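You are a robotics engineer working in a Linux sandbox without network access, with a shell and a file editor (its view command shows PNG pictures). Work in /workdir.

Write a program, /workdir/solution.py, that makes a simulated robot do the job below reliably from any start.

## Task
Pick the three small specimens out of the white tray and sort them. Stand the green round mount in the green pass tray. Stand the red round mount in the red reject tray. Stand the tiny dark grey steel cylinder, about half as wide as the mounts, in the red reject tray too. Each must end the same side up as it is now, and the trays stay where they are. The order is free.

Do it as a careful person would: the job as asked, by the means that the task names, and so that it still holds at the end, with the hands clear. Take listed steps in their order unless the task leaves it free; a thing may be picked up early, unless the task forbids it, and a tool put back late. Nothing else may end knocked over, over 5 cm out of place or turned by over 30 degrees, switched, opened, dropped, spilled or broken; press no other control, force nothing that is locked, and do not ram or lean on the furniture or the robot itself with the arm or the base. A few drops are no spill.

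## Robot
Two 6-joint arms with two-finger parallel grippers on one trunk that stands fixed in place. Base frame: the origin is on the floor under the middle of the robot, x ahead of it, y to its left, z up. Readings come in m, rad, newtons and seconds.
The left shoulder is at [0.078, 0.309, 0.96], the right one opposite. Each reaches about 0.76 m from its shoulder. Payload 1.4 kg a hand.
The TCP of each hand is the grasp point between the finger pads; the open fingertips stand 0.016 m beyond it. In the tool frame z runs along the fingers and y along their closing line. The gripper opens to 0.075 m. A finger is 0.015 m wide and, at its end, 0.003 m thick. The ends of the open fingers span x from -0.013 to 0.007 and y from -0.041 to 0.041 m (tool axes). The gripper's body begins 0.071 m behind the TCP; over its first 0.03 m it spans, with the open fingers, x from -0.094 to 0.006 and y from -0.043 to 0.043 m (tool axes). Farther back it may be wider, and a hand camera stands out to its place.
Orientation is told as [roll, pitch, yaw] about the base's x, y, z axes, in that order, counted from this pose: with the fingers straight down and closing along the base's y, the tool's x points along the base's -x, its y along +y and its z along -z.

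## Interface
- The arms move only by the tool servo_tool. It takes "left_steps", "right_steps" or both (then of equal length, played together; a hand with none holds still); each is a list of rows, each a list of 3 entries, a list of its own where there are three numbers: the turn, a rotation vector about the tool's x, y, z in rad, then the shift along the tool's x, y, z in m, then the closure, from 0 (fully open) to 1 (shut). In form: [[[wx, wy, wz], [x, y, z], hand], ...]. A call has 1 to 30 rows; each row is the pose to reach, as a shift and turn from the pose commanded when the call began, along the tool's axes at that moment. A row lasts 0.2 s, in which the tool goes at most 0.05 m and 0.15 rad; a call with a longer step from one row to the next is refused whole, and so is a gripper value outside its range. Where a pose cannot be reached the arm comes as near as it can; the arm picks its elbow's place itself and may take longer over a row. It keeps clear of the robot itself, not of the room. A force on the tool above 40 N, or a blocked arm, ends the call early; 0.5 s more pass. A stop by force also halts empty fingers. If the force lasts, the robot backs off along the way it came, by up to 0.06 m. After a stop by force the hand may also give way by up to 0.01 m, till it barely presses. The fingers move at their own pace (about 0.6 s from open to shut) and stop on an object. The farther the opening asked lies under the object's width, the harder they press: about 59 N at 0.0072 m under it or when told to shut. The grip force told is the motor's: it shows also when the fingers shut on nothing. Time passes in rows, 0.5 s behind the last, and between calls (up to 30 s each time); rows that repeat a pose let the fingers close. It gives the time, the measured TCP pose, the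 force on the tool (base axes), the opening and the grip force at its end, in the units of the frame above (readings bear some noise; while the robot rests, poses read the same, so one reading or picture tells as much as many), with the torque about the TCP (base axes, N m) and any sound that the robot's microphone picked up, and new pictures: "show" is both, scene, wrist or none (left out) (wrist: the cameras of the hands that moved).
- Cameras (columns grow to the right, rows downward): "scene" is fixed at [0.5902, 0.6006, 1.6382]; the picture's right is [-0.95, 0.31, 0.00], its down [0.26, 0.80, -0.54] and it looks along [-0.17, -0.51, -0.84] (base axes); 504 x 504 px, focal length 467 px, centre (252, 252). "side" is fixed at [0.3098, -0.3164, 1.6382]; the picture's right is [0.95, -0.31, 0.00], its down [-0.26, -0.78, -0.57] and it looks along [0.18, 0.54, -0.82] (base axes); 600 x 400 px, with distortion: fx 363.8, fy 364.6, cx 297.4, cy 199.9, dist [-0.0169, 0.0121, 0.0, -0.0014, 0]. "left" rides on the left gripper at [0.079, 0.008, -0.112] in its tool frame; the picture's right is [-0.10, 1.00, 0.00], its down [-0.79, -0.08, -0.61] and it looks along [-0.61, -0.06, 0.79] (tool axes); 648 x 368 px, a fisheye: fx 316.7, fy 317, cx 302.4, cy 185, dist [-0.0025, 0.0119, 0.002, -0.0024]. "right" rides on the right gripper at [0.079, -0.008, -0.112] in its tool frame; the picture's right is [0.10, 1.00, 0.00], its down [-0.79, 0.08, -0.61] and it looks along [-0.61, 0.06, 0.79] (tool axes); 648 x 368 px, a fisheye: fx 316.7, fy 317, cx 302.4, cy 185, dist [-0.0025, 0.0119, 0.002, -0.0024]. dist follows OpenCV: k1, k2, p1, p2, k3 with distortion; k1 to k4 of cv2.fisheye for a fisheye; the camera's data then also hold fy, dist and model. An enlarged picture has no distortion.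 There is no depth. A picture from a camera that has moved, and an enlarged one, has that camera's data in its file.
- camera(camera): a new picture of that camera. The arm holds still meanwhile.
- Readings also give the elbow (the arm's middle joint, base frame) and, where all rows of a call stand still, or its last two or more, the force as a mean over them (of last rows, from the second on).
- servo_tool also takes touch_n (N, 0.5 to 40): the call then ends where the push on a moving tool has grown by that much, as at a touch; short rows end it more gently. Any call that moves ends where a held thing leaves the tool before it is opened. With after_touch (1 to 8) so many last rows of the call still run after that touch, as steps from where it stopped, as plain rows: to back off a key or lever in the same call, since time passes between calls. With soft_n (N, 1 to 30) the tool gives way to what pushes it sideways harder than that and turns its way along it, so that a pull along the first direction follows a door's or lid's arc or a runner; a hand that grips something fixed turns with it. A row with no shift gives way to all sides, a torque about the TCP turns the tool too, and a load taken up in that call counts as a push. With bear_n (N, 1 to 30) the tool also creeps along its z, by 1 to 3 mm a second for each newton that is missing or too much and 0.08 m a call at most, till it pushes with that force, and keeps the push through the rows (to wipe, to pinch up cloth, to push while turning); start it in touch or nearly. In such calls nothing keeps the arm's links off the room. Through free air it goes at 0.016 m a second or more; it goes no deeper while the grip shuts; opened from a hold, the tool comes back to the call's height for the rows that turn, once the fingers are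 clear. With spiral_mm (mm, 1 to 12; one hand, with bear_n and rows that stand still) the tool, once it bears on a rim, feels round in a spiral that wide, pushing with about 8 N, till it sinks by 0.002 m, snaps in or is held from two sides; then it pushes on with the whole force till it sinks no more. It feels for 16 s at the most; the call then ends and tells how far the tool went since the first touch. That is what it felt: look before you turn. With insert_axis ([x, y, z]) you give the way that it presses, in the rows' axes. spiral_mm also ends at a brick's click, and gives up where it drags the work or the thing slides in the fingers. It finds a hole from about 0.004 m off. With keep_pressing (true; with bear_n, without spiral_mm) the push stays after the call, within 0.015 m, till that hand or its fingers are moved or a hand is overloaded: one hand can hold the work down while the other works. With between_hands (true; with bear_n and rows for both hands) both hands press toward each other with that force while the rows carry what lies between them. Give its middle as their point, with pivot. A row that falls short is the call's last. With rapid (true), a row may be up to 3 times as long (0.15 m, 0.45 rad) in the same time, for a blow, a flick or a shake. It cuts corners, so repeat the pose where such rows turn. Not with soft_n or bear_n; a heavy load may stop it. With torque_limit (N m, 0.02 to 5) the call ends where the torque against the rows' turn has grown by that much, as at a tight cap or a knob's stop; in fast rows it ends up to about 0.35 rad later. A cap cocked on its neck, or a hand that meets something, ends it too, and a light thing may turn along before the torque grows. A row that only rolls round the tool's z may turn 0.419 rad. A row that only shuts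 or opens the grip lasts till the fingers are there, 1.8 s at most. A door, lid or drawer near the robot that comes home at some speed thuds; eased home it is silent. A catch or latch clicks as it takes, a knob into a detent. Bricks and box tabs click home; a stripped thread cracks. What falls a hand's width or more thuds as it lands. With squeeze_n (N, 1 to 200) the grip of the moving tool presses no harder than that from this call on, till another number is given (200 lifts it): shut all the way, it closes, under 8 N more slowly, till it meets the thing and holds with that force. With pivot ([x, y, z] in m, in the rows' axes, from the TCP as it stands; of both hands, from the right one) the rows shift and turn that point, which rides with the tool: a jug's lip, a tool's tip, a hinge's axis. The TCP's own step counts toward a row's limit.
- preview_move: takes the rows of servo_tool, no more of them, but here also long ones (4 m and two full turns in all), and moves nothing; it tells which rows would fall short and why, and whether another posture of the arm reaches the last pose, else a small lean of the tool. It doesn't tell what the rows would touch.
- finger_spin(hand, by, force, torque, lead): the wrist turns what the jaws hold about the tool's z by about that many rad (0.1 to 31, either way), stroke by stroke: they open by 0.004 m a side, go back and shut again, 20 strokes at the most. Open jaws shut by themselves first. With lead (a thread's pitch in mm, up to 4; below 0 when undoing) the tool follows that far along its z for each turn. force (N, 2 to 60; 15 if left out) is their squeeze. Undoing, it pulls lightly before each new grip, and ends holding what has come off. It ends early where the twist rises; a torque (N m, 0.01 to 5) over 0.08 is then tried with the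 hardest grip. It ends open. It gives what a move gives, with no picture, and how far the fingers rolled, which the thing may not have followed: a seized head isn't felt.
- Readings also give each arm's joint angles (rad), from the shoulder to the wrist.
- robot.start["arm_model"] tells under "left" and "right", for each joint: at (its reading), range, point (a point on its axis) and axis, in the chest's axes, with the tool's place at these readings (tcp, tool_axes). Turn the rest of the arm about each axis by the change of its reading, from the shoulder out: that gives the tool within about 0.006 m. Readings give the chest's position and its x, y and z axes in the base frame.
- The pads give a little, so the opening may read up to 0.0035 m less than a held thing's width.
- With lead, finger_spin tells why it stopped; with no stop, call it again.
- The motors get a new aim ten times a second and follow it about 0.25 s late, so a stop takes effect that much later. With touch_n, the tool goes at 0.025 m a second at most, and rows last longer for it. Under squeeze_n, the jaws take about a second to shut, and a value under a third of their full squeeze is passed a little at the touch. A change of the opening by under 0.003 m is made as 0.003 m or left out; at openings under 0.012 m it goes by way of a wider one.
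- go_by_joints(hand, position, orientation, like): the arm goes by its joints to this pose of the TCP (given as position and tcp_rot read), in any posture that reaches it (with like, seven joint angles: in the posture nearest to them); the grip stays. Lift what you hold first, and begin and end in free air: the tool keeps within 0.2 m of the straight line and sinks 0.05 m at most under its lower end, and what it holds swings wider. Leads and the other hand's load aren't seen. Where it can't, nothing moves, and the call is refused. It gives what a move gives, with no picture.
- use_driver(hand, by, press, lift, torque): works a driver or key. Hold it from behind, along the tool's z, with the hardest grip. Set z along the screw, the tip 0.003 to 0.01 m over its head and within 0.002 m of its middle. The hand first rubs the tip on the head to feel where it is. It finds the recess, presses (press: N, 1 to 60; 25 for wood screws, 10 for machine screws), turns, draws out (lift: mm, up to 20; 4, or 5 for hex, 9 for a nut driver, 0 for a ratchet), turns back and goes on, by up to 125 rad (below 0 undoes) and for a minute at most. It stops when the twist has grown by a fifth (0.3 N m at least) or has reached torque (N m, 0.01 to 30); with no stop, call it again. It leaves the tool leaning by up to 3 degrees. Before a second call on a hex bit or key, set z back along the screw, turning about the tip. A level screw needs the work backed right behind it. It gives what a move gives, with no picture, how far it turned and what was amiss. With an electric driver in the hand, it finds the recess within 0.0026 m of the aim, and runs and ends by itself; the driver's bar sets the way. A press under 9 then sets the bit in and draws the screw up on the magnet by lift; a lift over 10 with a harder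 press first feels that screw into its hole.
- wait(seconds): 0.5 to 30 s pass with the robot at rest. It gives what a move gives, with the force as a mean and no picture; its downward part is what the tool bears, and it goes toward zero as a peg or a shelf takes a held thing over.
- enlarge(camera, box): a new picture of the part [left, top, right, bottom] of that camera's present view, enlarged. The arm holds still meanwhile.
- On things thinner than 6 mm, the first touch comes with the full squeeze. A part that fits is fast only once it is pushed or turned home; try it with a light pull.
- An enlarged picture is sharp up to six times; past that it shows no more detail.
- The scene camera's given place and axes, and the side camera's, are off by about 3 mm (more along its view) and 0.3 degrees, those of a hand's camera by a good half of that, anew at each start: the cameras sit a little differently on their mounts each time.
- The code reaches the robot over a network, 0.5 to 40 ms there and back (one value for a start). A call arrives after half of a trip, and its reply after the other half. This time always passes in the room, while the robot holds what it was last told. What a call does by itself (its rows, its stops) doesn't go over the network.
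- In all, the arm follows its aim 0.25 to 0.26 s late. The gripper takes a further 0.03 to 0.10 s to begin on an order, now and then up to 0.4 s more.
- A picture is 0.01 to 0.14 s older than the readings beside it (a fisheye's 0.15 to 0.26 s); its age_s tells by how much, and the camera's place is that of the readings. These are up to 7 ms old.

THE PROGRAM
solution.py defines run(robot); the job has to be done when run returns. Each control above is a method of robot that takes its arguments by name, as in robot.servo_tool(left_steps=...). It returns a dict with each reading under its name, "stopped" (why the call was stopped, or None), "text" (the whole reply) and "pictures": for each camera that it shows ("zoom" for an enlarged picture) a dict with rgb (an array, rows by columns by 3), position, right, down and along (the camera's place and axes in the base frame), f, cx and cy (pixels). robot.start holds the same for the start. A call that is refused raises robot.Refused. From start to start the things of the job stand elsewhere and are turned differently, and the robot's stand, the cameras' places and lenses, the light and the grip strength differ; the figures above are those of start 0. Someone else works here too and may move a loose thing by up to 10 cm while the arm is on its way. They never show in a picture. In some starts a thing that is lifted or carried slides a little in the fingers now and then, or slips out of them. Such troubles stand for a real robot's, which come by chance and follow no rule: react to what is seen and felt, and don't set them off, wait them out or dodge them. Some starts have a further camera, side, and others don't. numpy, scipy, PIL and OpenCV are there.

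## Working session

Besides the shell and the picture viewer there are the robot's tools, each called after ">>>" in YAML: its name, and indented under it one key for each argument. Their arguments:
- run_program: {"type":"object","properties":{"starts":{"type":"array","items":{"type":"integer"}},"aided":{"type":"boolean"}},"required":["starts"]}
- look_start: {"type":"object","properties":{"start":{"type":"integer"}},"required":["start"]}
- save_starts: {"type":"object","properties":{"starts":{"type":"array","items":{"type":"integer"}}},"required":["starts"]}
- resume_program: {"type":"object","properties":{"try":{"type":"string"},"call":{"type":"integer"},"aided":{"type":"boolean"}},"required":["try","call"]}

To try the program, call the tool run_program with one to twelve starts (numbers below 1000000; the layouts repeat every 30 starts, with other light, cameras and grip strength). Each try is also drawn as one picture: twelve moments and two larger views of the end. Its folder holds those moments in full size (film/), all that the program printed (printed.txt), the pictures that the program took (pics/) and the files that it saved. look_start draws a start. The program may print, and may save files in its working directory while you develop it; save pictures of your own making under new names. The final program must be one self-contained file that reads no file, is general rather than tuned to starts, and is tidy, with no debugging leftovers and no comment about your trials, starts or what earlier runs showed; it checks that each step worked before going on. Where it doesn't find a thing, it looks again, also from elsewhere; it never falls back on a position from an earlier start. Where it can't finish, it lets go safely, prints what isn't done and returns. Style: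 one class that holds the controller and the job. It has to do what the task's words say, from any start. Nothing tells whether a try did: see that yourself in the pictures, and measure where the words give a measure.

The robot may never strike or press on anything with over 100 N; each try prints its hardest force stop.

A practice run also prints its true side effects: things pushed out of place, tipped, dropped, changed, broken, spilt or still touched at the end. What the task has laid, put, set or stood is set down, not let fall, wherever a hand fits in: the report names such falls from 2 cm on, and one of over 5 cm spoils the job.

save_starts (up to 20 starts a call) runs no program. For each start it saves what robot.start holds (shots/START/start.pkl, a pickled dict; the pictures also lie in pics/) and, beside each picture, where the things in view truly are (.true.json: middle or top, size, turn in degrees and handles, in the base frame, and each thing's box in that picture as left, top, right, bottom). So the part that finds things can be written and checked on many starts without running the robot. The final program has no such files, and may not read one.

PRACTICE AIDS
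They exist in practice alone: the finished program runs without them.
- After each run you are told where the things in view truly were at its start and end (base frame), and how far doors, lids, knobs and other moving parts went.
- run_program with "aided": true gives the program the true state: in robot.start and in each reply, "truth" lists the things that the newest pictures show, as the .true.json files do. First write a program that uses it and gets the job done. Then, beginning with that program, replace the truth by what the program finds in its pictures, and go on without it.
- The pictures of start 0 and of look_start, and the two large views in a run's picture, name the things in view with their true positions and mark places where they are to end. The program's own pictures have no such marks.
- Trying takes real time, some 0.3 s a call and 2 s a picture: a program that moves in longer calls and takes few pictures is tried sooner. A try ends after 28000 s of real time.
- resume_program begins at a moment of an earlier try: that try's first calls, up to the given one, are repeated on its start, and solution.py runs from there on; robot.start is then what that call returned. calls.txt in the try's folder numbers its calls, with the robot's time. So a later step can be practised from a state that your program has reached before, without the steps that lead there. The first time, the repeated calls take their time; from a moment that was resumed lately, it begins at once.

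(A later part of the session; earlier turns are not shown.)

```bash
cd /workdir/dev; sed -n 1,420p p4_ctl.py
```

```text
# ----------------------------------------------------------------------------------- the job

class SpecimenSorter:
    """Finds the trays and specimens, and carries each specimen to its tray.

    Poses in this class are true ones.  Each hand keeps the errors of its arm, which lead from its
    readings to its true pose, and their covariance (hand.errors, hand.doubt); every look at a tray
    refines them.  A step that does not work out raises RuntimeError; the hands are then freed, and
    the specimen is looked for anew.
    """

    def __init__(self, robot):
        self.robot = robot
        self.reading = robot.start
        self.fixed_cameras = [name for name in ("scene", "side") if name in robot.start["pictures"]]
        self.hands = [self.make_hand(side) for side in ("left", "right")]
        self.things = {}
        self.last_seen = {}
        self.metal_up = {}
        self.upset = set()  # specimens that may have tipped over
        self.lane_x = np.inf
        self.back_x = np.inf

    def make_hand(self, side):
        """The record of an arm: its joints, its camera, and what is known of its hand."""
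        model = self.reading["arm_model"][side]
        live = [i for i, axis in enumerate(model["axis"]) if np.any(axis)]
        at, limits, points, axes = (np.array(model[key], float)[live] for key in ("at", "range", "point", "axis"))
        chain = SimpleNamespace(
            at=at, limits=limits, points=points, axes=axes / np.linalg.norm(axes, axis=1, keepdims=True),
            tcp=np.array(model["tcp"]), tool=np.array(model["tool_axes"]).T,
            chest=np.array(self.reading["chest position"]), chest_axes=np.array(self.reading["chest axes"]).T)
        # At the start the TCP is about where it is read, so the shift makes up for the joints' offsets.
        spread = np.eye(9)
        spread[6:, :6] = -arm_frames(chain, at)[2][:3]
        hand = SimpleNamespace(
            side=side, live=live, chain=chain,
            shoulder=chain.chest + chain.chest_axes @ np.r_[points[0, :2], points[1, 2]],
            motor_side=-np.sign(axes[4] @ chain.tool[:, 0]),
            camera=self.in_tool_frame(make_view(self.reading["pictures"][side]), side), camera_shift=None,
            errors=np.r_[-arm_give(chain, at), 0, 0, 0], doubt=spread * FIRST_DOUBT ** 2 @ spread.T, measured=False,
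            gap=FULL_GAP, parked=False, load=None, grip=None)
        hand.aim, hand.aim_axes = self.read_pose(hand)
        return hand

    def other(self, hand):
        """The hand on the other side."""
        return self.hands[hand is self.hands[0]]

    # ---- moving

    def read_pose(self, hand):
        """TCP and tool axes as the robot reads them."""
        return np.array(self.reading[hand.side + "_position"]), tool_axes(*self.reading[hand.side + "_tcp_rot"])

    def joint_angles(self, hand):
        """An arm's joint angles as the robot reads them."""
        return np.array(self.reading[hand.side + "_joint angles"])[hand.live]

    def true_pose(self, hand):
        """Nip and tool axes as they truly are."""
        position, axes = self.read_pose(hand)
        angles = self.joint_angles(hand)
        read_tcp, read_tool, _ = arm_frames(hand.chain, angles)
        tcp, tool, _ = arm_frames(true_chain(hand), angles + arm_give(hand.chain, angles))
        axes = tool @ read_tool.T @ axes
        return position + tcp - read_tcp + axes @ NIP, axes

    @staticmethod
    def as_read(hand, nip, axes):
        """The TCP and axes that the robot reads when a hand truly has a pose; None if that is out of reach."""
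        angles = arm_posture(true_chain(hand), nip, axes)
        return None if angles is None else arm_frames(hand.chain, angles - arm_give(hand.chain, angles))[:2]

    def miss(self, hand, nip):
        """The way from where the nip is to where it should be."""
        return nip - self.true_pose(hand)[0]

    def lead(self, hand):
        """How far the command lies below the hand."""
        return self.read_pose(hand)[0][2] - hand.aim[2]

    def send(self, hand, shift, axes=None, speed=0.05, pause=1, bow=(0, 0, 0), **options):
        """Shift a hand's command smoothly, halfway off the straight line by bow, and turn it to axes as read."""
        axes = hand.aim_axes if axes is None else axes
        if shift.any() and arm_stretch(hand.shoulder, hand.aim + shift, axes) > FULL_STRETCH:
            raise RuntimeError(f"the {hand.side} arm is too short")
        spin = turn_vector(axes @ hand.aim_axes.T)
        length = np.linalg.norm(shift) + 2 * np.linalg.norm(bow)
        rows = int(np.ceil(max(length / (0.2 * speed), np.linalg.norm(spin) / 0.08, 1)))
        shares = np.arange(1, rows + 1) / rows
        shares = np.r_[shares - 0.5 * np.sin(2 * np.pi * shares) / (2 * np.pi), np.ones(pause)]
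        places = hand.aim + np.outer(shares, shift) + np.outer(4 * shares * (1 - shares), bow)
        turns = [turn(spin * share) @ hand.aim_axes for share in shares]
        closure = float(np.clip(1 - hand.gap / FULL_GAP, 0, 1))
        for part in np.array_split(np.arange(len(shares)), len(shares) // 30 + 1):
            to_tool = hand.aim_axes.T
            steps = [[turn_vector(to_tool @ turns[i]).tolist(), (to_tool @ (places[i] - hand.aim)).tolist(), closure]
                     for i in part]
            self.reading = self.robot.servo_tool(**{hand.side + "_steps": steps}, **options)
            if self.reading["stopped"]:
                hand.aim, hand.aim_axes = self.read_pose(hand)
                raise RuntimeError(f"the {hand.side} hand was stopped ({self.reading['stopped']})")
            hand.aim, hand.aim_axes = places[part[-1]], turns[part[-1]]
            if hand.load and not self.holds(hand):
                raise RuntimeError(f"the {hand.load.name} has left the fingers")

    def move(self, hand, nip, axes, tolerance):
        """Go straight to a pose, aiming high by the arm's sag, and make up for what is left."""
        end = self.as_read(hand, nip, axes)
        if end is None:
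            raise RuntimeError(f"the {hand.side} hand cannot reach {np.round(nip, 3)}")
        start, start_axes = self.true_pose(hand)
        halfway = self.as_read(hand, (start + nip) / 2, turn(turn_vector(axes @ start_axes.T) / 2) @ start_axes)
        bow = halfway[0] - (self.read_pose(hand)[0] + end[0]) / 2 if halfway else np.zeros(3)
        hand.parked = False
        sag = max(LEAST_SAG, -0.8 * self.lead(hand))
        self.send(hand, end[0] + sag * UP - hand.aim, end[1], 0.08 if hand.load else 0.15, bow=bow)
        for _ in range(2):
            miss = self.miss(hand, nip)
            miss[2] = max(miss[2], 0) + min(miss[2] + 0.008, 0)
            if np.linalg.norm(miss) > tolerance:
                self.send(hand, 0.8 * miss)

    def rise(self, hand, z):
        """Go straight up to a height, and end a backward lean."""
        position = self.read_pose(hand)[0]
        outward = (position - hand.shoulder)[:2]
        above = position[:2] + RISING_LAG * outward / np.linalg.norm(outward)
        for _ in range(4):
            lacking = z - self.true_pose(hand)[0][2]
            if lacking > 0.003:
                self.send(hand, np.r_[above - hand.aim[:2], lacking])
        nip, axes = self.true_pose(hand)
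        if axes[2, 0] > 0.25:
            self.move(hand, nip, tool_axes(0, -LEANS.max(), 0), 0.01)

    def lower(self, hand, nip, beyond=0.0):
        """Come down onto a place, or beyond it, in ever shorter steps; an empty hand steers on the way.

        Returns whether something stopped the hand; it then rests there without pressing.
        """
        free_lead = np.inf
        for _ in range(20):
            step = self.miss(hand, nip)
            height = -step[2]
            if height + beyond < 0.001:
                break
            step[:2] *= 0 if hand.load or height < 0.004 else 0.8
            step[2] = -min(max(0.6 * height, 0.003), height + beyond)
            self.send(hand, step, speed=0.04)
            follows = height + self.miss(hand, nip)[2] > -0.5 * step[2]
            free_lead = self.lead(hand) if follows else min(free_lead, self.lead(hand))
            pressed = self.lead(hand) - max(free_lead, 0)
            if pressed > (0.002 + 0.15 * max(height, 0) if hand.load else 0.012):
                self.send(hand, pressed * UP)
                return True
        return False

    def travel(self, hand, nip, axes, tolerance=0.005):
        """Go to a pose along the lane of the trays, with the other hand out of the way."""
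        self.park(self.other(hand))
        self.rise(hand, min(nip[2], HOVER_Z))
        start, start_axes = self.true_pose(hand)
        if abs(start[1] - nip[1]) > 0.06:
            for end, end_axes in ((start, start_axes), (nip, axes)):
                if end[0] > self.lane_x + 0.01:
                    self.move(hand, np.array([self.lane_x, end[1], max(end[2], nip[2])]), end_axes, 0.012)
        self.move(hand, nip, axes, tolerance)

    def park(self, hand):
        """Take a hand back to its own side."""
        if hand.parked:
            return
        self.rise(hand, HOVER_Z)
        nip = self.true_pose(hand)[0]
        if nip[2] < LOOK_Z - 0.01:
            self.send(hand, np.array([-LOOK_BACK / 2, 0, LOOK_Z - nip[2]]), speed=0.15)
        self.move(hand, PARKING * [1, np.sign(hand.shoulder[1]), 1], tool_axes(0, -LEANS[0], 0), 0.03)
        hand.parked = True

    def set_gap(self, hand, gap):
        """Open or shut the fingers, and give them time."""
        if gap != hand.gap:
            hand.gap = gap
            self.send(hand, np.zeros(3), pause=5 if gap == 0 else 3, squeeze_n=SQUEEZE_N)

    # ---- seeing

    def picture(self, camera, box=None):
        """A new view from a camera, or an enlarged one of a box in it."""
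        if box is None:
            return make_view(self.robot.camera(camera=camera)["pictures"][camera])
        return make_view(self.robot.enlarge(camera=camera, box=box)["pictures"]["zoom"])

    def fixed_picture(self, camera, area):
        """A fixed camera's view, enlarged about an area of the bench."""
        corners = np.array(list(itertools.product(*zip(*area), (BENCH_Z, BENCH_Z + 0.03))))
        return self.picture(camera, frame_box(make_view(self.robot.start["pictures"][camera]), corners))

    def in_tool_frame(self, view, side):
        """A hand camera's view with its place told in the tool frame."""
        axes = tool_axes(*self.reading[side + "_tcp_rot"])
        return changed(view, eye=axes.T @ (view.eye - self.reading[side + "_position"]), axes=axes.T @ view.axes)

    def in_base_frame(self, hand, view):
        """A view told in the tool frame, put at its true place."""
        nip, axes = self.true_pose(hand)
        shift = np.zeros(3) if hand.camera_shift is None else hand.camera_shift
        return changed(view, eye=nip + axes @ (view.eye + shift - NIP), axes=axes @ view.axes)

    def hand_picture(self, hand, points=None):
        """A view from a hand, told in the tool frame; enlarged about points of that frame, if given."""
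        box = None if points is None else frame_box(hand.camera, points)
        return self.in_tool_frame(self.picture(hand.side, box), hand.side)

    def check_camera(self, hand):
        """Measure on the fingertips how the hand's camera sits off its nominal place."""
        self.set_gap(hand, 0.06)
        tips = both_sides(FINGERTIP, self.reading[hand.side + "_finger_gap"])
        view = self.hand_picture(hand, np.vstack(tips) * [1, 1.3, 1.5])
        _, shift, share = fit(view, likeness(view, "grey"), tips, np.zeros(3), [1e-5] * 3 + [0.003] * 3,
                              0.005 / pixel_size(view, NIP), lambda points: points[:, 2] > 0.001)
        if share > 0.6 and np.linalg.norm(shift) < 0.01:
            hand.camera_shift = -shift

    def learn(self, hand, nip, axes, noise):
        """Fit an arm's errors to the pose that its hand is seen to have, by a step of a Kalman filter."""
        before, doubt = hand.errors, hand.doubt + np.diag(DRIFT ** 2)
        for _ in range(3):
            now, now_axes = self.true_pose(hand)
            miss = np.r_[nip - now + (now_axes - axes) @ NIP, turn_vector(axes @ now_axes.T)]
            slopes = np.c_[arm_frames(true_chain(hand), self.joint_angles(hand))[2], np.eye(6, 3)]
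            gain = doubt @ slopes.T @ np.linalg.inv(slopes @ doubt @ slopes.T + np.diag(noise ** 2))
            hand.errors = before + gain @ (miss + slopes @ (hand.errors - before))
        hand.doubt, hand.measured = doubt - gain @ slopes @ doubt, True

    @staticmethod
    def correct_height(hand, rise):
        """Take it that a hand stands higher, by some rise, than was reckoned."""
        hand.errors[8] += rise
        hand.doubt[8, 8] += rise ** 2

    def register(self, hand, picture, name):
        """Find a tray in a hand's picture, and learn from it how the hand truly stands; returns whether it is seen."""
        nip, axes = self.true_pose(hand)
        view = self.in_base_frame(hand, picture)
        if hand.load:
            view = blanked(view, nip + 1.3 * (solid(hand.load) - hand.load.foot - hand.grip.lift * UP))
        doubts = np.radians([3, 6] if hand.measured else [6])
        for doubt in doubts:
            sightings = [matched(sighting, self.things.get(name), nip, doubts[0])
                         for sighting in level_by_tray(view, make_thing(name, BENCH_Z), nip, doubt)]
            best = max(sightings, key=lambda sighting: sighting.trust, default=None)
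            if best and best.trust > LEAST_TRUST:
                self.learn(hand, best.place, best.turn @ axes, best.noise)
                true_nip, true_axes = self.true_pose(hand)
                swing = turn_vector(true_axes @ (best.level @ axes).T)[2]
                foot = true_nip + turn(swing * UP) @ (best.tray.foot - nip)
                self.things[name] = changed(best.tray, foot=np.r_[foot[:2], BENCH_Z], yaw=best.tray.yaw + swing)
                return True
        return False

    def trays(self):
        """The trays whose places are known."""
        return [self.things[name] for name in TRAYS if name in self.things]

    def tray_under(self, point):
        """The tray that a point is over, or None."""
        return next((tray for tray in self.trays() if outside(tray, point) < 0), None)

    def ground(self, points):
        """The places of points on what lies under them."""
        points = np.array(points, float)
        points[..., 2] = BENCH_Z + TRAY_FLOOR * np.any([outside(tray, points) < 0 for tray in self.trays()], axis=0)
        return points

    def in_sight(self, eye, points, name, rise=0.0):
        """Which points of a specimen no wall or other specimen hides, if all stands higher by rise."""
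        rays = eye - points
        seen = np.ones(points.shape[:-1], bool)
        for thing in self.things.values():
            to_top = np.maximum(thing.foot[2] + thing.shape[2] + rise + 0.001 - points[..., 2], 0) / rays[..., 2]
            if thing.name in TRAYS:
                at_rim = outside(thing, points + rays * to_top[..., None])
                seen &= (to_top == 0) | np.where(outside(thing, points) < 0, at_rim < -TRAY_WALL, at_rim > 0)
            elif thing.name != name:
                level = rays * [1, 1, 0]
                to_axis = np.sum((thing.foot - points) * level, axis=-1) / np.sum(level ** 2, axis=-1)
                seen &= outside(thing, points + rays * np.clip(to_axis, 0, to_top)[..., None]) > 0
        return seen

    def spot(self, view, name, area, tops=(UP,), rises=(0.0,)):
        """A specimen in an area of a view, or None; tops are the poses, rises the heights to allow for."""
        specimen = make_thing(name, BENCH_Z)
        layers = layers_of(view, specimen.colour)
        step = specimen.shape[0] / 12
        feet = self.ground(grid(area, step))
        free = (np.abs(feet[:, 0] - self.lane_x - 0.002) < 0.073) | (feet[:, 2] > BENCH_Z)
        for thing in self.things.values():
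            if thing.name in SPECIMENS and thing.name != name and specimen.colour == "grey":
                free &= outside(thing, feet) > 0.003
        if not free.any():
            return None
        mark_weight = 0.4 * np.allclose(tops, UP)

        def best(guess, feet, rise):
            body, mark = specimen_scores(view, layers, guess, feet + rise * UP,
                                         lambda points: self.in_sight(view.eye, points, name, rise))
            scores = body * (1 - mark_weight + mark_weight * mark)
            return scores.max(), feet[scores.argmax()], rise

        fits = []
        for guess in (posed(specimen, top) for top in tops):
            _, foot, rise = max((best(guess, feet[free], rise) for rise in rises), key=lambda entry: entry[0])
            score, foot, rise = best(guess, self.ground(grid((foot[:2] - step, foot[:2] + step), step / 3)), rise)
            starts = [foot + rise * UP]
            if name in self.things and outside(self.things[name], foot) < 0:
                starts.append(self.things[name].foot)
            for start in starts:
                share, fitted = sharpen(view, layers, changed(guess, foot=start),
                                        lambda points: self.in_sight(view.eye, points, name), max(0.0015, *rises))
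                fits.append(changed(fitted, quality=(score + share) / 2))
        specimen = max(fits, key=lambda each: each.quality)
        return changed(specimen, metal=metal_side(view, layers, specimen)) if specimen.quality > LEAST_QUALITY else None

    def oriented(self, specimen):
        """A spotted specimen with its top side told by its metal face, if it is known where that one was."""
        if specimen.name not in self.metal_up:
            return specimen
        return posed(specimen, specimen.metal if self.metal_up[specimen.name] else -specimen.metal)

    def note(self, specimen):
        """Remember where a specimen rests."""
        self.things[specimen.name] = self.last_seen[specimen.name] = changed(specimen, foot=self.ground(specimen.foot))

    def spot_again(self, view, name, rises=(0.0,)):
        """A specimen about where and how it is known to rest, as a view shows it, or None."""
        known = self.things[name]
        return self.spot(view, name, (known.foot[:2] - 0.02, known.foot[:2] + 0.02), [known.top], rises)

    def take_stock(self, view, area, names):
        """Look for some specimens in an area of a view; returns the names of those seen."""
        seen = []
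        for name in sorted(names, key=lambda name: SPECIMENS[name][0] == "grey"):
            specimen = name not in self.upset and self.spot(view, name, area)
            if name in self.things and not (specimen and specimen.quality > SURE_QUALITY):
                specimen = self.spot_again(view, name)
            if specimen:
                self.note(specimen)
                seen.append(name)
        return seen

    def can_see(self, hand, nip, axes, specimen):
        """Whether a hand's camera has a clear view of a specimen from a pose."""
        return self.in_sight(nip + axes @ (hand.camera.eye - NIP), middle(specimen)[None], specimen.name)[0]

    def close_look(self, hand, name):
        """A specimen under the hand as an enlarged picture shows it, or None; and the way of the look."""
        known = self.things[name]
        nip, axes = self.true_pose(hand)
        region = known.foot + np.array(list(itertools.product((-0.03, 0.03), (-0.035, 0.035), (0, 0.02))))
        view = self.in_base_frame(hand, self.hand_picture(hand, (region - nip) @ axes + NIP))
        specimen = self.spot_again(view, name, np.linspace(-0.009, 0.009, 7))
        return specimen, (known.foot - view.eye) / np.linalg.norm(known.foot - view.eye)

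    def measure(self, hand, name, range_trust):
        """Correct a specimen's place, and the hand's height, by a close look."""
        specimen, ray = self.close_look(hand, name)
        known = self.things.pop(name)
        if specimen is None:
            raise RuntimeError(f"the {name} is not where it was")
        specimen.foot = specimen.foot - (1 - range_trust) * ray * (ray @ (specimen.foot - known.foot))
        if name not in self.upset:
            self.metal_up.setdefault(name, specimen.metal @ specimen.top > 0)
        elif not lies(specimen):
            specimen = self.oriented(specimen)
        if stands_right(specimen):
            self.upset.discard(name)
        self.note(specimen)
        if np.linalg.norm((specimen.foot - known.foot)[:2]) < 0.014:
            self.correct_height(hand, self.things[name].foot[2] - specimen.foot[2])

    def lookout(self, hand, point):
        """The nip and axes from which a hand looks at a point of the bench, or None."""
        for yaw in HAND_YAWS[np.abs(HAND_YAWS) < 1.0]:
            nip = np.r_[point[:2], LOOK_Z] - LOOK_BACK * turn(yaw * UP)[:, 0]
            axes = tool_axes(0, -LEANS[0], yaw)
            if np.isfinite(self.strain(hand, nip, axes)) and self.can_work(hand, nip, axes):
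                return nip, axes
        return None

    def look_at(self, hand, tray, y):
        """Look at a tray from in front of it, as near to some y as need be; returns the view."""
        places = [tray.foot, np.r_[tray.foot[0], np.clip(y, tray.foot[1] - 0.08, tray.foot[1] + 0.08)]]
        pose = self.lookout(hand, places[0]) or self.lookout(hand, places[1])
        if pose is None:
            raise RuntimeError(f"the {hand.side} hand cannot look at the {tray.name}")
        self.travel(hand, *pose, 0.015)
        if hand.camera_shift is None:
            self.check_camera(hand)
        picture = self.hand_picture(hand)
        if not self.register(hand, picture, tray.name):
            del self.things[tray.name]
            raise RuntimeError(f"the {tray.name} is not where it was")
        return self.in_base_frame(hand, picture)

    def around(self, point, reach):
        """The stretch of the bench's lane within some reach of a point."""
        return (np.array([min(self.lane_x, point[0]) - 0.075, point[1] - reach]),
                np.array([max(self.lane_x, point[0]) + 0.075, point[1] + reach]))

    # ---- finding

    def survey(self, name):
        """Look for a tray with the fixed cameras; the white one is known by a mount in it."""
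        found = []
        for camera in self.fixed_cameras:
```

```bash
cd /workdir/dev; sed -n 420,900p p4_ctl.py
```

```text
        for camera in self.fixed_cameras:
            view = self.picture(camera)
            tray = make_thing(name, BENCH_Z)
            for _ in range(3 if name == "white tray" else 1):
                score, guess = search(view, likeness(view, tray.colour), tray, WORK_AREA, TRAY_YAWS)
                if score < 0.45:
                    break
                found.append((score, camera, settle(view, guess)))
                view = blanked(view, solid(guess))
        for _, camera, tray in sorted(found, key=lambda entry: -entry[0]):
            if name not in self.things or np.linalg.norm(self.things[name].foot - tray.foot) > 0.02:
                self.things[name] = changed(tray, foot=np.r_[tray.foot[:2], BENCH_Z])
            if name != "white tray" or np.isfinite(self.lane_x):
                return
            area = (solid(tray)[:, :2].min(axis=0), solid(tray)[:, :2].max(axis=0))
            if set(self.take_stock(self.fixed_picture(camera, area), area, SPECIMENS)) - {"steel cylinder"}:
                return
            self.things = {tray.name: tray for tray in self.trays() if tray.name != name}

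    def sweep(self, name):
        """Look for a tray with the hands, from well in front of the bench."""
        for hand, y in itertools.product(self.hands, (0.35, 0.1)):
            nip = np.array([PARKING[0] + 0.04, y * np.sign(hand.shoulder[1]), LOOK_Z + 0.03])
            self.travel(hand, nip, tool_axes(0, -LEANS[0], 0), 0.02)
            if self.register(hand, self.hand_picture(hand), name):
                return

    def find_trays(self):
        """Make sure that all trays are known; the white one shows where the bench is free."""
        for name, look in itertools.product(TRAYS, (self.survey, self.sweep)):
            if name not in self.things:
                for hand in self.hands:
                    self.park(hand)
                look(name)
        if "white tray" in self.things and not np.isfinite(self.lane_x):
            white = self.things["white tray"]
            self.lane_x, self.back_x = white.foot[0], solid(white)[:, 0].max()

    def sightings(self, name, y, tops):
        """What looks like a specimen, from near some y outward: to the fixed cameras, or else to the hands."""
        seen = []
        for offset in 0.17 * np.array([0, -1, 1, -2, 2, -3, 3, -4, 4]):
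            if abs(y + offset) < WORK_AREA[1][1] and not any(each.quality > SURE_QUALITY for each in seen):
                near = min(self.trays(), key=lambda tray: abs(tray.foot[1] - y - offset))
                area = self.around([near.foot[0], y + offset], 0.09)
                views = [self.fixed_picture(camera, (area[0] - 0.02, area[1] + 0.02)) for camera in self.fixed_cameras]
                seen += filter(None, [self.spot(view, name, area, tops) for view in views])
        for tray, hand in itertools.product(sorted(self.trays(), key=lambda tray: abs(tray.foot[1] - y)), self.hands):
            if not seen and self.lookout(hand, tray.foot):
                view = self.look_at(hand, tray, tray.foot[1])
                seen += filter(None, [self.spot(view, name, self.around(tray.foot, 0.22), tops)])
        return seen

    def find(self, name):
        """Find a specimen and, if it may have tipped over, which way its top side looks."""
        for hand in self.hands:
            self.park(hand)
        last = self.last_seen.get(name, self.trays()[0])
        seen = self.sightings(name, last.foot[1], TOPS if name in self.upset else [UP])
        if not seen:
            self.upset.add(name)
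            raise RuntimeError(f"the {name} cannot be found")
        specimen = max(seen, key=lambda each: each.quality - 0.6 * np.linalg.norm((each.foot - last.foot)[:2]))
        if lies(specimen) and abs(specimen.top @ last.top) > 0.7:
            specimen = posed(specimen, np.sign(specimen.top @ last.top) * specimen.top)
        elif name in self.upset:
            specimen = self.oriented(specimen)
        self.note(specimen)

    # ---- planning

    def grips(self, specimen, leans=LEANS):
        """The ways to take a specimen; a lying one is taken by its flanks or its faces, which squares it.

        A grip holds the nip's height over the specimen's foot (lift), the opening before and in the
        grasp (gap, width), the tool's axes there and on the way (axes, arrival), and where the
        specimen's top side then looks.
        """
        length, width, height, _ = specimen.shape
        lifts = (height / 4, 0.75 * min(length, height) - 0.003)
        grips = []
        for lean, yaw, lift, room in itertools.product(leans, HAND_YAWS, lifts, FINGER_ROOMS):
            askew = lies(specimen) * ((yaw - specimen.yaw + np.pi / 4) % (np.pi / 2) - np.pi / 4)
            if abs(askew) > 0.3:
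                continue
            across = width if abs(np.cos(yaw - specimen.yaw)) > 0.7 else length
            axes = tool_axes(0, -lean, yaw)
            cost = 0.03 * abs(yaw) + 0.5 * abs(askew) + 0.3 * abs(lean - LEANS[0]) + 30 * lift ** 2 / height - 5 * room
            grip = SimpleNamespace(
                lean=lean, lift=lift, width=across, gap=across + 2 * room + 0.5 * width * abs(askew),
                axes=axes, arrival=axes, top=turn(askew * UP) @ specimen.top, cost=cost)
            if not stands_right(specimen):
                grip.cost += min(release.cost for release in self.releases(specimen, grip))
            grips.append(grip)
        return grips

    @staticmethod
    def releases(specimen, held):
        """The ways to set down a held specimen: as it was taken, or tipped over by a hand that leans back."""
        diameter, _, thickness, _ = SPECIMENS[specimen.name][1]
        poses = [(held.lean, yaw) for yaw in HAND_YAWS]
        if held.lean == LEANS.max() and not stands_right(specimen):
            poses += [(BACK_LEAN, yaw) for yaw in BACK_YAWS]
        releases = []
        for lean, yaw in poses:
            axes = tool_axes(0, -lean, yaw)
            change = axes @ held.axes.T
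            top = change @ specimen.top
            height = thickness * abs(top[2]) + diameter * np.hypot(*top[:2])
            lift = height / 2 - change[2, 2] * (specimen.shape[2] / 2 - held.lift)
            arrival = axes if lean > 0 else tool_axes(0, -held.lean, 0)
            releases.append(changed(held, lift=lift, gap=held.width + 2 * max(FINGER_ROOMS), axes=axes,
                                    arrival=arrival, top=top, cost=0.03 * abs(yaw) + wrongness(top)))
        return releases

    def clearance(self, points, name):
        """Least distance from points to the trays' walls and to the specimens but one."""
        least = np.inf
        for thing in self.things.values():
            if thing.name != name:
                across = outside(thing, points)
                if thing.name in TRAYS:
                    across = np.abs(across + TRAY_WALL / 2) - TRAY_WALL / 2
                above = points[:, 2] - thing.foot[2] - thing.shape[2]
                least = min(least, np.maximum(across, above).min())
        return least

    def strain(self, hand, nip, axes):
        """The cost of a pose for an arm: a nearly straight one sags, and follows badly."""
        stretch = arm_stretch(hand.shoulder + hand.errors[6:], nip - axes @ NIP, axes) + (0 if hand.measured else 0.008)
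        return np.inf if stretch > MOST_STRETCH else 100 * max(stretch - EASY_STRETCH, 0) ** 2

    def is_free(self, points):
        """Whether points lie over the lane, or in front of a tray's back; instruments may stand anywhere else."""
        ahead = points[points[:, 0] > self.back_x, None] + np.outer(np.arange(0.02, 0.16, 0.01), [1, 0, 0])
        return np.any([outside(tray, ahead) < 0 for tray in self.trays()], axis=(0, 2)).all()

    def can_work(self, hand, nip, axes):
        """Whether a hand reaches a pose, and its bulk and its wrist stay where there is room."""
        if not self.is_free((np.vstack(both_sides(BULK)) - NIP) @ axes.T + nip):
            return False
        angles = arm_posture(true_chain(hand), nip, axes)
        if angles is None:
            return False
        motor = hand.motor_side * arm_frames(true_chain(hand), angles)[2][3:, 4]
        end = nip + axes @ (WRIST - NIP) + WRIST_MOTOR[0] * motor
        return self.is_free(end[None] + [WRIST_MOTOR[1] * np.hypot(*motor[1:]), 0, 0])

    def choose(self, hand, specimen, places, grips):
        """The best of some (cost, foot) places and some grips for a hand and a specimen, with its cost, or None."""
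        options = [(cost + grip.cost, foot, grip) for (cost, foot), grip in itertools.product(places, grips)]
        best, least = None, np.inf
        for cost, foot, grip in sorted(options, key=lambda option: option[0]):
            if cost >= least:
                break
            nip = foot + grip.lift * UP
            cost += self.strain(hand, nip, grip.axes)
            if cost >= least:
                continue
            points = np.vstack(both_sides(FINGER, grip.gap) + both_sides(FINGER, grip.width + 0.002) + both_sides(BULK))
            room = self.clearance((points - NIP) @ grip.axes.T + nip, specimen.name)
            cost += 12 * max(0.008 - room, 0)
            if room < 0.001 or cost >= least:
                continue
            there = changed(specimen, foot=foot)
            if not self.can_see(hand, just_above(there), grip.axes, there):
                cost += 0.05
            if cost < least and self.can_work(hand, nip, grip.axes):
                best, least = SimpleNamespace(foot=foot, grip=grip, cost=cost), cost
        return best

    def places_in(self, tray, specimen):
        """Free (cost, foot) places in a tray; a tray for two specimens is filled from its ends."""
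        shared = sum(entry[2] == tray.name for entry in SPECIMENS.values()) > 1
        wanted = tray.foot + np.outer([-1, 1], turn(tray.yaw * UP)[:, 0]) * (0.025 if shared else 0)
        places = []
        for x, y in itertools.product(np.arange(-0.06, 0.061, 0.01), repeat=2):
            foot = tray.foot + [x, y, TRAY_FLOOR]
            room = self.clearance(foot[None], specimen.name) - specimen.shape[1] / 2
            if outside(tray, foot) < 0 and room > 0.012:
                cost = np.linalg.norm((wanted - foot)[:, :2], axis=1).min() + 0.3 * x + 2 * max(0.025 - room, 0)
                places.append((cost, foot))
        return places

    def destination(self, hand, specimen, held):
        """Where a hand takes a specimen, or None: where it can be righted, to its tray, or to the other hand."""
        releases = self.releases(specimen, held)
        if not stands_right(specimen):
            places = [(cost + 0.2 * np.linalg.norm(foot - specimen.foot), foot)
                      for tray in self.trays() for cost, foot in self.places_in(tray, specimen)]
            return self.choose(hand, specimen, places, releases)
        goals = self.places_in(self.things[SPECIMENS[specimen.name][2]], specimen)
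        other, grips = self.other(hand), self.grips(specimen)
        choice = self.choose(hand, specimen, goals, releases)
        if choice or self.choose(other, specimen, goals, grips) is None:
            return choice
        for tray in self.trays():
            onward = filter(None, [self.choose(other, specimen, [place], grips)
                                   for place in self.places_in(tray, specimen)])
            choice = self.choose(hand, specimen, [(RELAY_COST + each.cost, each.foot) for each in onward], releases)
            if choice:
                return choice
        return None

    def plan(self, name):
        """The hand that moves a specimen next, and its lean."""
        specimen = self.things[name]
        best, least = None, np.inf
        for lean, hand in itertools.product(LEANS, self.hands):
            start = self.choose(hand, specimen, [(0.04 * hand.parked, specimen.foot)], self.grips(specimen, [lean]))
            end = start and start.cost < least and self.destination(hand, specimen, start.grip)
            if end and start.cost + end.cost < least:
                best, least = (hand, lean), start.cost + end.cost
        if best is None:
            del self.things[name]
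            raise RuntimeError(f"no hand can bring the {name} to its tray")
        return best

    # ---- handling

    def holds(self, hand):
        """Whether a hand's load is still between its fingers."""
        return self.reading[hand.side + "_finger_gap"] > 0.4 * hand.grip.width

    def approach(self, hand, name, lean):
        """Bring the open fingers over a specimen, as a close look confirms; returns the grip."""
        for _ in range(4):
            specimen = self.things[name]
            choice = self.choose(hand, specimen, [(0, specimen.foot)], self.grips(specimen, [lean]))
            if choice is None:
                break
            self.set_gap(hand, choice.grip.gap)
            self.travel(hand, np.r_[specimen.foot[:2], HOVER_Z], choice.grip.axes)
            self.measure(hand, name, range_trust=0.3 if lies(specimen) else 1.0)
            seen = self.things[name]
            if np.linalg.norm(self.miss(hand, seen.foot)[:2]) < 0.012 and seen.top @ specimen.top > 0.9:
                return choice.grip
        raise RuntimeError(f"the {hand.side} hand cannot take the {name}")

    def pick(self, hand, name, grip):
        """Take the specimen that a hand hovers over, and lift it clear."""
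        if self.lower(hand, just_above(self.things[name])):
            raise RuntimeError(f"the fingers met something above the {name}")
        if not lies(self.things[name]) and self.can_see(hand, *self.true_pose(hand), self.things[name]):
            self.measure(hand, name, range_trust=0.3)
        specimen = posed(self.things[name], grip.top)
        nip = specimen.foot + grip.lift * UP
        if np.linalg.norm(self.miss(hand, nip)[:2]) > 0.008:
            raise RuntimeError(f"the {name} is not between the fingers")
        if self.lower(hand, nip) and self.miss(hand, nip)[2] < -0.004:
            raise RuntimeError(f"the fingers met something beside the {name}")
        del self.things[name]
        self.set_gap(hand, 0)
        if not -0.0045 < self.reading[hand.side + "_finger_gap"] - grip.width < 0.0007:
            self.upset.add(name)
            raise RuntimeError(f"the fingers missed the {name}")
        hand.load, hand.grip = specimen, grip
        self.rise(hand, CARRY_Z + grip.lift)

    def place(self, hand):
        """Carry the held specimen to its tray, or to the other hand's reach, and set it down."""
        specimen, checked = hand.load, None
        for _ in range(7):
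            choice = self.destination(hand, specimen, hand.grip)
            if choice is None:
                break
            tray = self.tray_under(choice.foot)
            if checked and checked.name == tray.name and np.linalg.norm(checked.foot - tray.foot) < 0.03:
                if self.set_down(hand, choice.foot, choice.grip):
                    return
            checked = None
            short = [min(choice.foot[0], tray.foot[0] - 0.03), choice.foot[1], CARRY_Z + hand.grip.lift]
            self.travel(hand, np.array(short), choice.grip.arrival, 0.01)
            picture = self.hand_picture(hand)
            if self.register(hand, picture, tray.name):
                checked = tray
                inside = [name for name, thing in self.things.items()
                          if name in SPECIMENS and outside(tray, thing.foot) < 0]
                self.take_stock(self.in_base_frame(hand, picture), self.around(tray.foot, 0.08), inside)
            else:
                self.survey(tray.name)
        raise RuntimeError(f"the {hand.side} hand finds no place for the {specimen.name}")

    def set_down(self, hand, foot, grip):
        """Lower the held specimen onto a place, let go and look at it; returns whether the ground was met there."""
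        name = hand.load.name
        self.travel(hand, np.r_[foot[:2], CARRY_Z + hand.grip.lift], grip.arrival)
        if grip.arrival is not grip.axes:
            self.move(hand, np.r_[foot[:2], CARRY_Z + grip.lift], grip.axes, 0.005)
        nip = foot + grip.lift * UP
        if not self.lower(hand, nip, beyond=FEEL_BEYOND):
            return False
        early = -self.miss(hand, nip)[2]
        if early > MOST_SLIDE:  # The hand may be lower than reckoned, and has to clear the walls when it leaves.
            self.correct_height(hand, -early)
            return False
        self.note(changed(posed(hand.load, grip.top), foot=self.true_pose(hand)[0]))
        self.let_go(hand)
        specimen = name not in self.upset and self.close_look(hand, name)[0]
        if specimen:
            self.note(specimen)
        else:
            self.upset.add(name)
            del self.things[name]
        return True

    def let_go(self, hand):
        """Open the fingers a little, and lift them clear."""
        hand.load = None
        gap = self.reading[hand.side + "_finger_gap"]
        if hand.gap == 0 and gap > 0.002:
            self.set_gap(hand, min(gap + 2 * FINGER_ROOMS[1] + 0.003, FULL_GAP))
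        self.rise(hand, HOVER_Z)

    def free(self, hand):
        """Leave a hand empty and clear of the trays: what it still holds goes back where it was."""
        if hand.load and self.holds(hand):
            self.attempt(self.set_down, hand, hand.load.foot, hand.grip)
        if hand.load and self.holds(hand):
            self.attempt(self.lower, hand, self.ground(self.true_pose(hand)[0]) + hand.grip.lift * UP, FEEL_BEYOND)
        if hand.load:
            self.upset.add(hand.load.name)
            self.last_seen[hand.load.name] = changed(hand.load, foot=self.true_pose(hand)[0])
        self.let_go(hand)

    # ---- the whole job

    def attempt(self, step, *arguments):
        """Take a step; returns whether it worked."""
        try:
            step(*arguments)
        except (RuntimeError, ValueError, self.robot.Refused) as trouble:
            print(f"Trouble: {trouble}.")
            return False
        return True

    def is_sorted(self, name):
        """Whether a specimen was last seen standing in its tray, top side up."""
        specimen, goal = self.things.get(name), self.things.get(SPECIMENS[name][2])
        return bool(specimen and goal) and stands_right(specimen) and outside(goal, specimen.foot) < -TRAY_WALL

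    def advance(self, name):
        """Take one step with a specimen: find it, or move it on."""
        self.find_trays()
        for needed in ("white tray", SPECIMENS[name][2]):
            if needed not in self.things:
                raise RuntimeError(f"the {needed} cannot be found")
        if name not in self.things:
            self.find(name)
            return
        foot = self.things[name].foot
        hand, _ = self.plan(name)
        tray = min(self.trays(), key=lambda tray: outside(tray, foot))
        view = self.look_at(hand, tray, foot[1])
        self.take_stock(view, self.around(foot, 0.13), [each for each in SPECIMENS if not self.is_sorted(each)])
        chosen, lean = self.plan(name)
        grip = chosen is hand and not self.is_sorted(name) and self.approach(hand, name, lean)
        if grip and not self.is_sorted(name):
            self.pick(hand, name, grip)
            self.place(hand)

    def review(self):
        """Clear the view, and forget where the specimens are, so that they are looked for anew."""
        self.things = {tray.name: tray for tray in self.trays()}
        for hand in self.hands:
            self.park(hand)
        for name in sorted({goal for _, _, goal in SPECIMENS.values()}):
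            self.survey(name)

    def run(self):
        """Sort all specimens, check the result with the hands clear, and tell what is not done."""
        troubles = dict.fromkeys(SPECIMENS, 0)
        reviewed = False
        for _ in range(MOST_STEPS):
            pending = [name for name in SPECIMENS if not self.is_sorted(name) and troubles[name] < TRIES]
            if not pending and reviewed:
                break
            if not pending:
                self.attempt(self.review)
                reviewed = True
                continue
            name = min(pending, key=lambda name: (troubles[name] // 2, name in self.things, name in self.upset))
            reviewed &= name not in self.things
            if not self.attempt(self.advance, name):
                troubles[name] += 1
                for hand in self.hands:
                    self.attempt(self.free, hand)
        for hand in self.hands:
            self.attempt(self.park, hand)
        for name in SPECIMENS:
            if not self.is_sorted(name):
                print(f"Not done: the {name} is not seen standing in the {SPECIMENS[name][2]} with its top side up.")


def run(robot):
    """Do the job."""
    SpecimenSorter(robot).run()
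```

```bash
cd /workdir/dev; cat rep.py | head -60; cat t32.py; cat x_slip.py; cat hooks.py
```

```text
# compact view of a run's log
import sys,re
f=sys.argv[1]; lvl=int(sys.argv[2]) if len(sys.argv)>2 else 0
lo=int(sys.argv[3]) if len(sys.argv)>3 else 0; hi=int(sys.argv[4]) if len(sys.argv)>4 else 9999
i=0; sh=[]
for l in open(f'/workdir/runs/{f}/log.txt'):
    l=l.rstrip(); m=re.match(r'\s*\[(\d+)\]',l)
    if m: i=int(m[1])
    if 'fit share' in l: sh.append(float(l.split()[-1])); continue
    if l.strip().startswith(('register','spot','check')): l+=f' sh {max(sh,default=0)}'; sh=[]
    if not lo<=i<=hi: continue
    l=re.sub(r'\(<view>,(\w+ \w+),.*?\) ->',r'\1 ->',l).replace('<view>,','')
    if lvl==0 and not re.search(r'PRINT|advance|register|Error|File|NOMARK|None E|find',l): continue
    if lvl==1 and re.match(r'\s+(\[\d+\] [lr] nip|score|look_at|destination)',l): continue
    print(l.strip()[:170])
# a specimen is moved to a random place in the white tray: is there a plan?
from common import *; from mk import *
import sys
rng=np.random.default_rng(int(sys.argv[1])); U=rng.uniform; n_=0
for k in range(150):
    s=int(rng.integers(20)); d,th=load(s); S=SpecimenSorter(SimpleNamespace(start=d))
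    for n in TN: S.things[n]=true_thing(th,n)
    w=S.things['white tray']; S.lane_x,S.back_x=w.foot[0],solid(w)[:,0].max()
    for h in S.hands: h.parked=True; h.measured=True
    names=list(SPECIMENS); i=int(rng.integers(3)); name=names[i]; sp=S.things[name]
    for n in names[:i]: S.things[n].foot=min(S.places_in(S.things[SPECIMENS[n][2]],S.things[n]),key=lambda p:p[0])[1]
    while True:
        sp.foot=w.foot+[U(-.06,.06),U(-.085,.085),.004]; room=S.clearance(sp.foot[None],name)-sp.shape[0]/2
        if room>0.001 and outside(w,sp.foot)<0: break
    try: S.plan(name)
    except RuntimeError: print(s,name,((sp.foot-w.foot)[:2]*1000).round(),round(room*1000,1),w.foot[:2]); n_+=1
print('fails',n_)
# experiment: one specimen is let fall on a rim on its way; the program has to recover
TN={'steel cylinder':'bolt section','red mount':'polished resin mount','green mount':'etched resin mount'}
_place=SpecimenSorter.place
def _slip(self,hand):
    if not hasattr(self,'rng'):
        self.rng=np.random.default_rng(int(abs(self.robot.start['left_position'][0])*1e6+abs(self.robot.start['right_position'][1])*1e5)+SEED)
        self.victim=list(SPECIMENS)[self.rng.integers(3)]
    if hand.load.name!=self.victim: return _place(self,hand)
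    self.victim=None; rng=self.rng
    c=self.destination(hand,hand.load,hand.grip); a=self.true_pose(hand)[0]; b=np.r_[min(c.foot[0],self.tray_under(c.foot).foot[0]-0.03),c.foot[1],CARRY_Z+hand.grip.lift]
    a[0]=min(a[0],self.lane_x); a[2]=b[2]; P=np.linspace(a,b,200); r=hand.load.shape[0]/2
    d=np.min([abs(outside(t,P)+0.002) for t in self.trays()],axis=0)
    ok=np.flatnonzero(d<0.6*r)
    if not len(ok): self.victim=hand.load.name; return _place(self,hand)
    p=P[rng.choice(ok)]; u=(b-a)/np.linalg.norm(b-a)
    self.travel(hand,p-0.012*u,tool_axes(0,-hand.grip.lean,0),0.003)
    load=hand.load; hand.load=None; hand.gap=0.06; self.send(hand,0.04*u,speed=0.08,pause=3); hand.load=load; hand.gap=0
    _LOG.append(f'PRINT DROP {load.name} at {_f(p)}')
    self.send(hand,np.zeros(3),pause=5)
SpecimenSorter.place=_slip
_find=SpecimenSorter.find
def _find2(self,name):
    try: _find(self,name)
    finally:
        for _,_,o in _REC[::-1][:6]:
            tr=[t for t in (o.get('truth') or []) if t['name']==TN[name]] if isinstance(o,dict) else []
            if tr: _LOG.append(f"PRINT TRUTH { {k:v for k,v in tr[0].items() if k not in('box','name','boxes','size')} }"); break
SpecimenSorter.find=_find2
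SEED=2


# ---- development hooks
import pickle as _pk, traceback as _tb
_LOG = []; _REC = []
def _f(v):
    if isinstance(v, SimpleNamespace):
        if hasattr(v, 'side'): return v.side[0].upper()
        if hasattr(v, 'cost') and hasattr(v, 'foot'): return f'<choice {_f(v.foot)} {_f(v.grip)} {v.cost:.3f}>'
        if hasattr(v, 'foot'): return f"<{v.name} {np.round(v.foot*1000,1).tolist()} {np.degrees(v.yaw):.0f} {'' if v.top[2]>0.7 else 'TOP'+str(v.top.round(2))} {getattr(v,'quality',0):.2f}{' M%+d' % np.sign(v.metal@v.top) if hasattr(v,'metal') else ''}>"
        return f'<grip {np.degrees(v.lean):.0f} {np.degrees(np.arctan2(-v.axes[0,1],v.axes[1,1])):.0f} {v.lift:.4f} {v.gap:.3f}{" BACK" if v.arrival is not v.axes else ""}>' if hasattr(v,'lean') else '<view>'
    if isinstance(v, np.ndarray): return str(np.round(v*1000, 1).tolist()) if v.size <= 3 else '<arr>'
    if isinstance(v, (tuple, list)): return '(' + ','.join(map(_f, v[:4])) + ')'
    if isinstance(v, float): return f'{v:.3f}'
    return '<fn>' if callable(v) else str(v)
class _Robot:
    def __init__(s, r): s.r = r; s.start = r.start; s.Refused = r.Refused; _REC.append(('start', {}, r.start)); s.npic = 0
    def __getattr__(s, n):
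        def call(**k):
            try: o = getattr(s.r, n)(**k)
            except s.Refused as e: _REC.append((n, k, str(e))); raise
            _REC.append((n, k, o))
            if n in ('camera', 'enlarge'): _LOG.append(f"    [{len(_REC)-1}] pic {k}")
            return o
        return call
def _wrap(n):
    fn = getattr(SpecimenSorter, n)
    def w(self, *a, **k):
        if n in _TOP: _LOG.append(f"[{len(_REC)-1}] t{self.reading['t']} {n} {_f(a)}")
        if n in ('register', 'measure'): was = self.true_pose(a[0])
        o = fn(self, *a, **k); x = ''
        h = a[0] if a and hasattr(a[0], 'side') else None
        if n == 'send':
            r = self.reading; x = f"nip {_f(self.true_pose(h)[0])} lag {_f(self.read_pose(h)[0]-h.aim)} F {r[h.side+'_force']} gap {r[h.side+'_finger_gap']} {r[h.side+'_gripper_force']}"
            x += ' '.join(l for l in r['text'].split('\n') if 'sound' in l or 'hear' in l)
            _LOG.append(f"      [{len(_REC)-1}] {h.side[0]} {x}"); return o
        if n in ('register', 'measure'): x = f"E {np.degrees(turn_vector(self.true_pose(h)[1]@self.read_pose(h)[1].T)).round(1).tolist()} d {_f(self.true_pose(h)[0]-self.true_pose(h)[1]@NIP-self.read_pose(h)[0])} nip {_f(self.true_pose(h)[0])} was {_f(was[0]-self.true_pose(h)[0])} {np.degrees(np.linalg.norm(turn_vector(was[1]@self.true_pose(h)[1].T))):.1f}"
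        if n == 'register': x += ' ' + _f(self.things.get(a[2]))
        if n == 'find': x = _f(self.things.get(a[0])) + str(self.metal_up)
        if n == 'check_camera': x = _f(h.camera_shift)
        if n == 'survey': x = ' '.join(map(_f, self.things.values()))
        if n not in _TOP or o is not None or x: _LOG.append(f"  {n} {_f(a)} -> {_f(o)} {x}")
        return o
    setattr(SpecimenSorter, n, w)
_TOP = ('pick', 'place', 'set_down', 'look_at', 'find', 'free', 'advance', 'sweep', 'right_up')
for _n in _TOP + ('send', 'register', 'measure', 'check_camera', 'survey', 'plan', 'spot', 'approach', 'lower', 'destination', 'relay'):
    if hasattr(SpecimenSorter, _n): _wrap(_n)
_fit = fit
def fit(*a, **k):
    o = _fit(*a, **k); _LOG.append(f"        fit share {o[2]:.2f}"); return o
_print = print
def print(*a): _print(*a); _LOG.append('PRINT ' + ' '.join(map(str, a)))
_run = run
def run(robot):
    try: _run(_Robot(robot))
    except Exception: _LOG.append(_tb.format_exc()); print(_tb.format_exc().splitlines()[-1])
    finally:
        open('log.txt', 'w').write('\n'.join(_LOG)); _pk.dump(_REC, open('rec.pkl', 'wb'))
```

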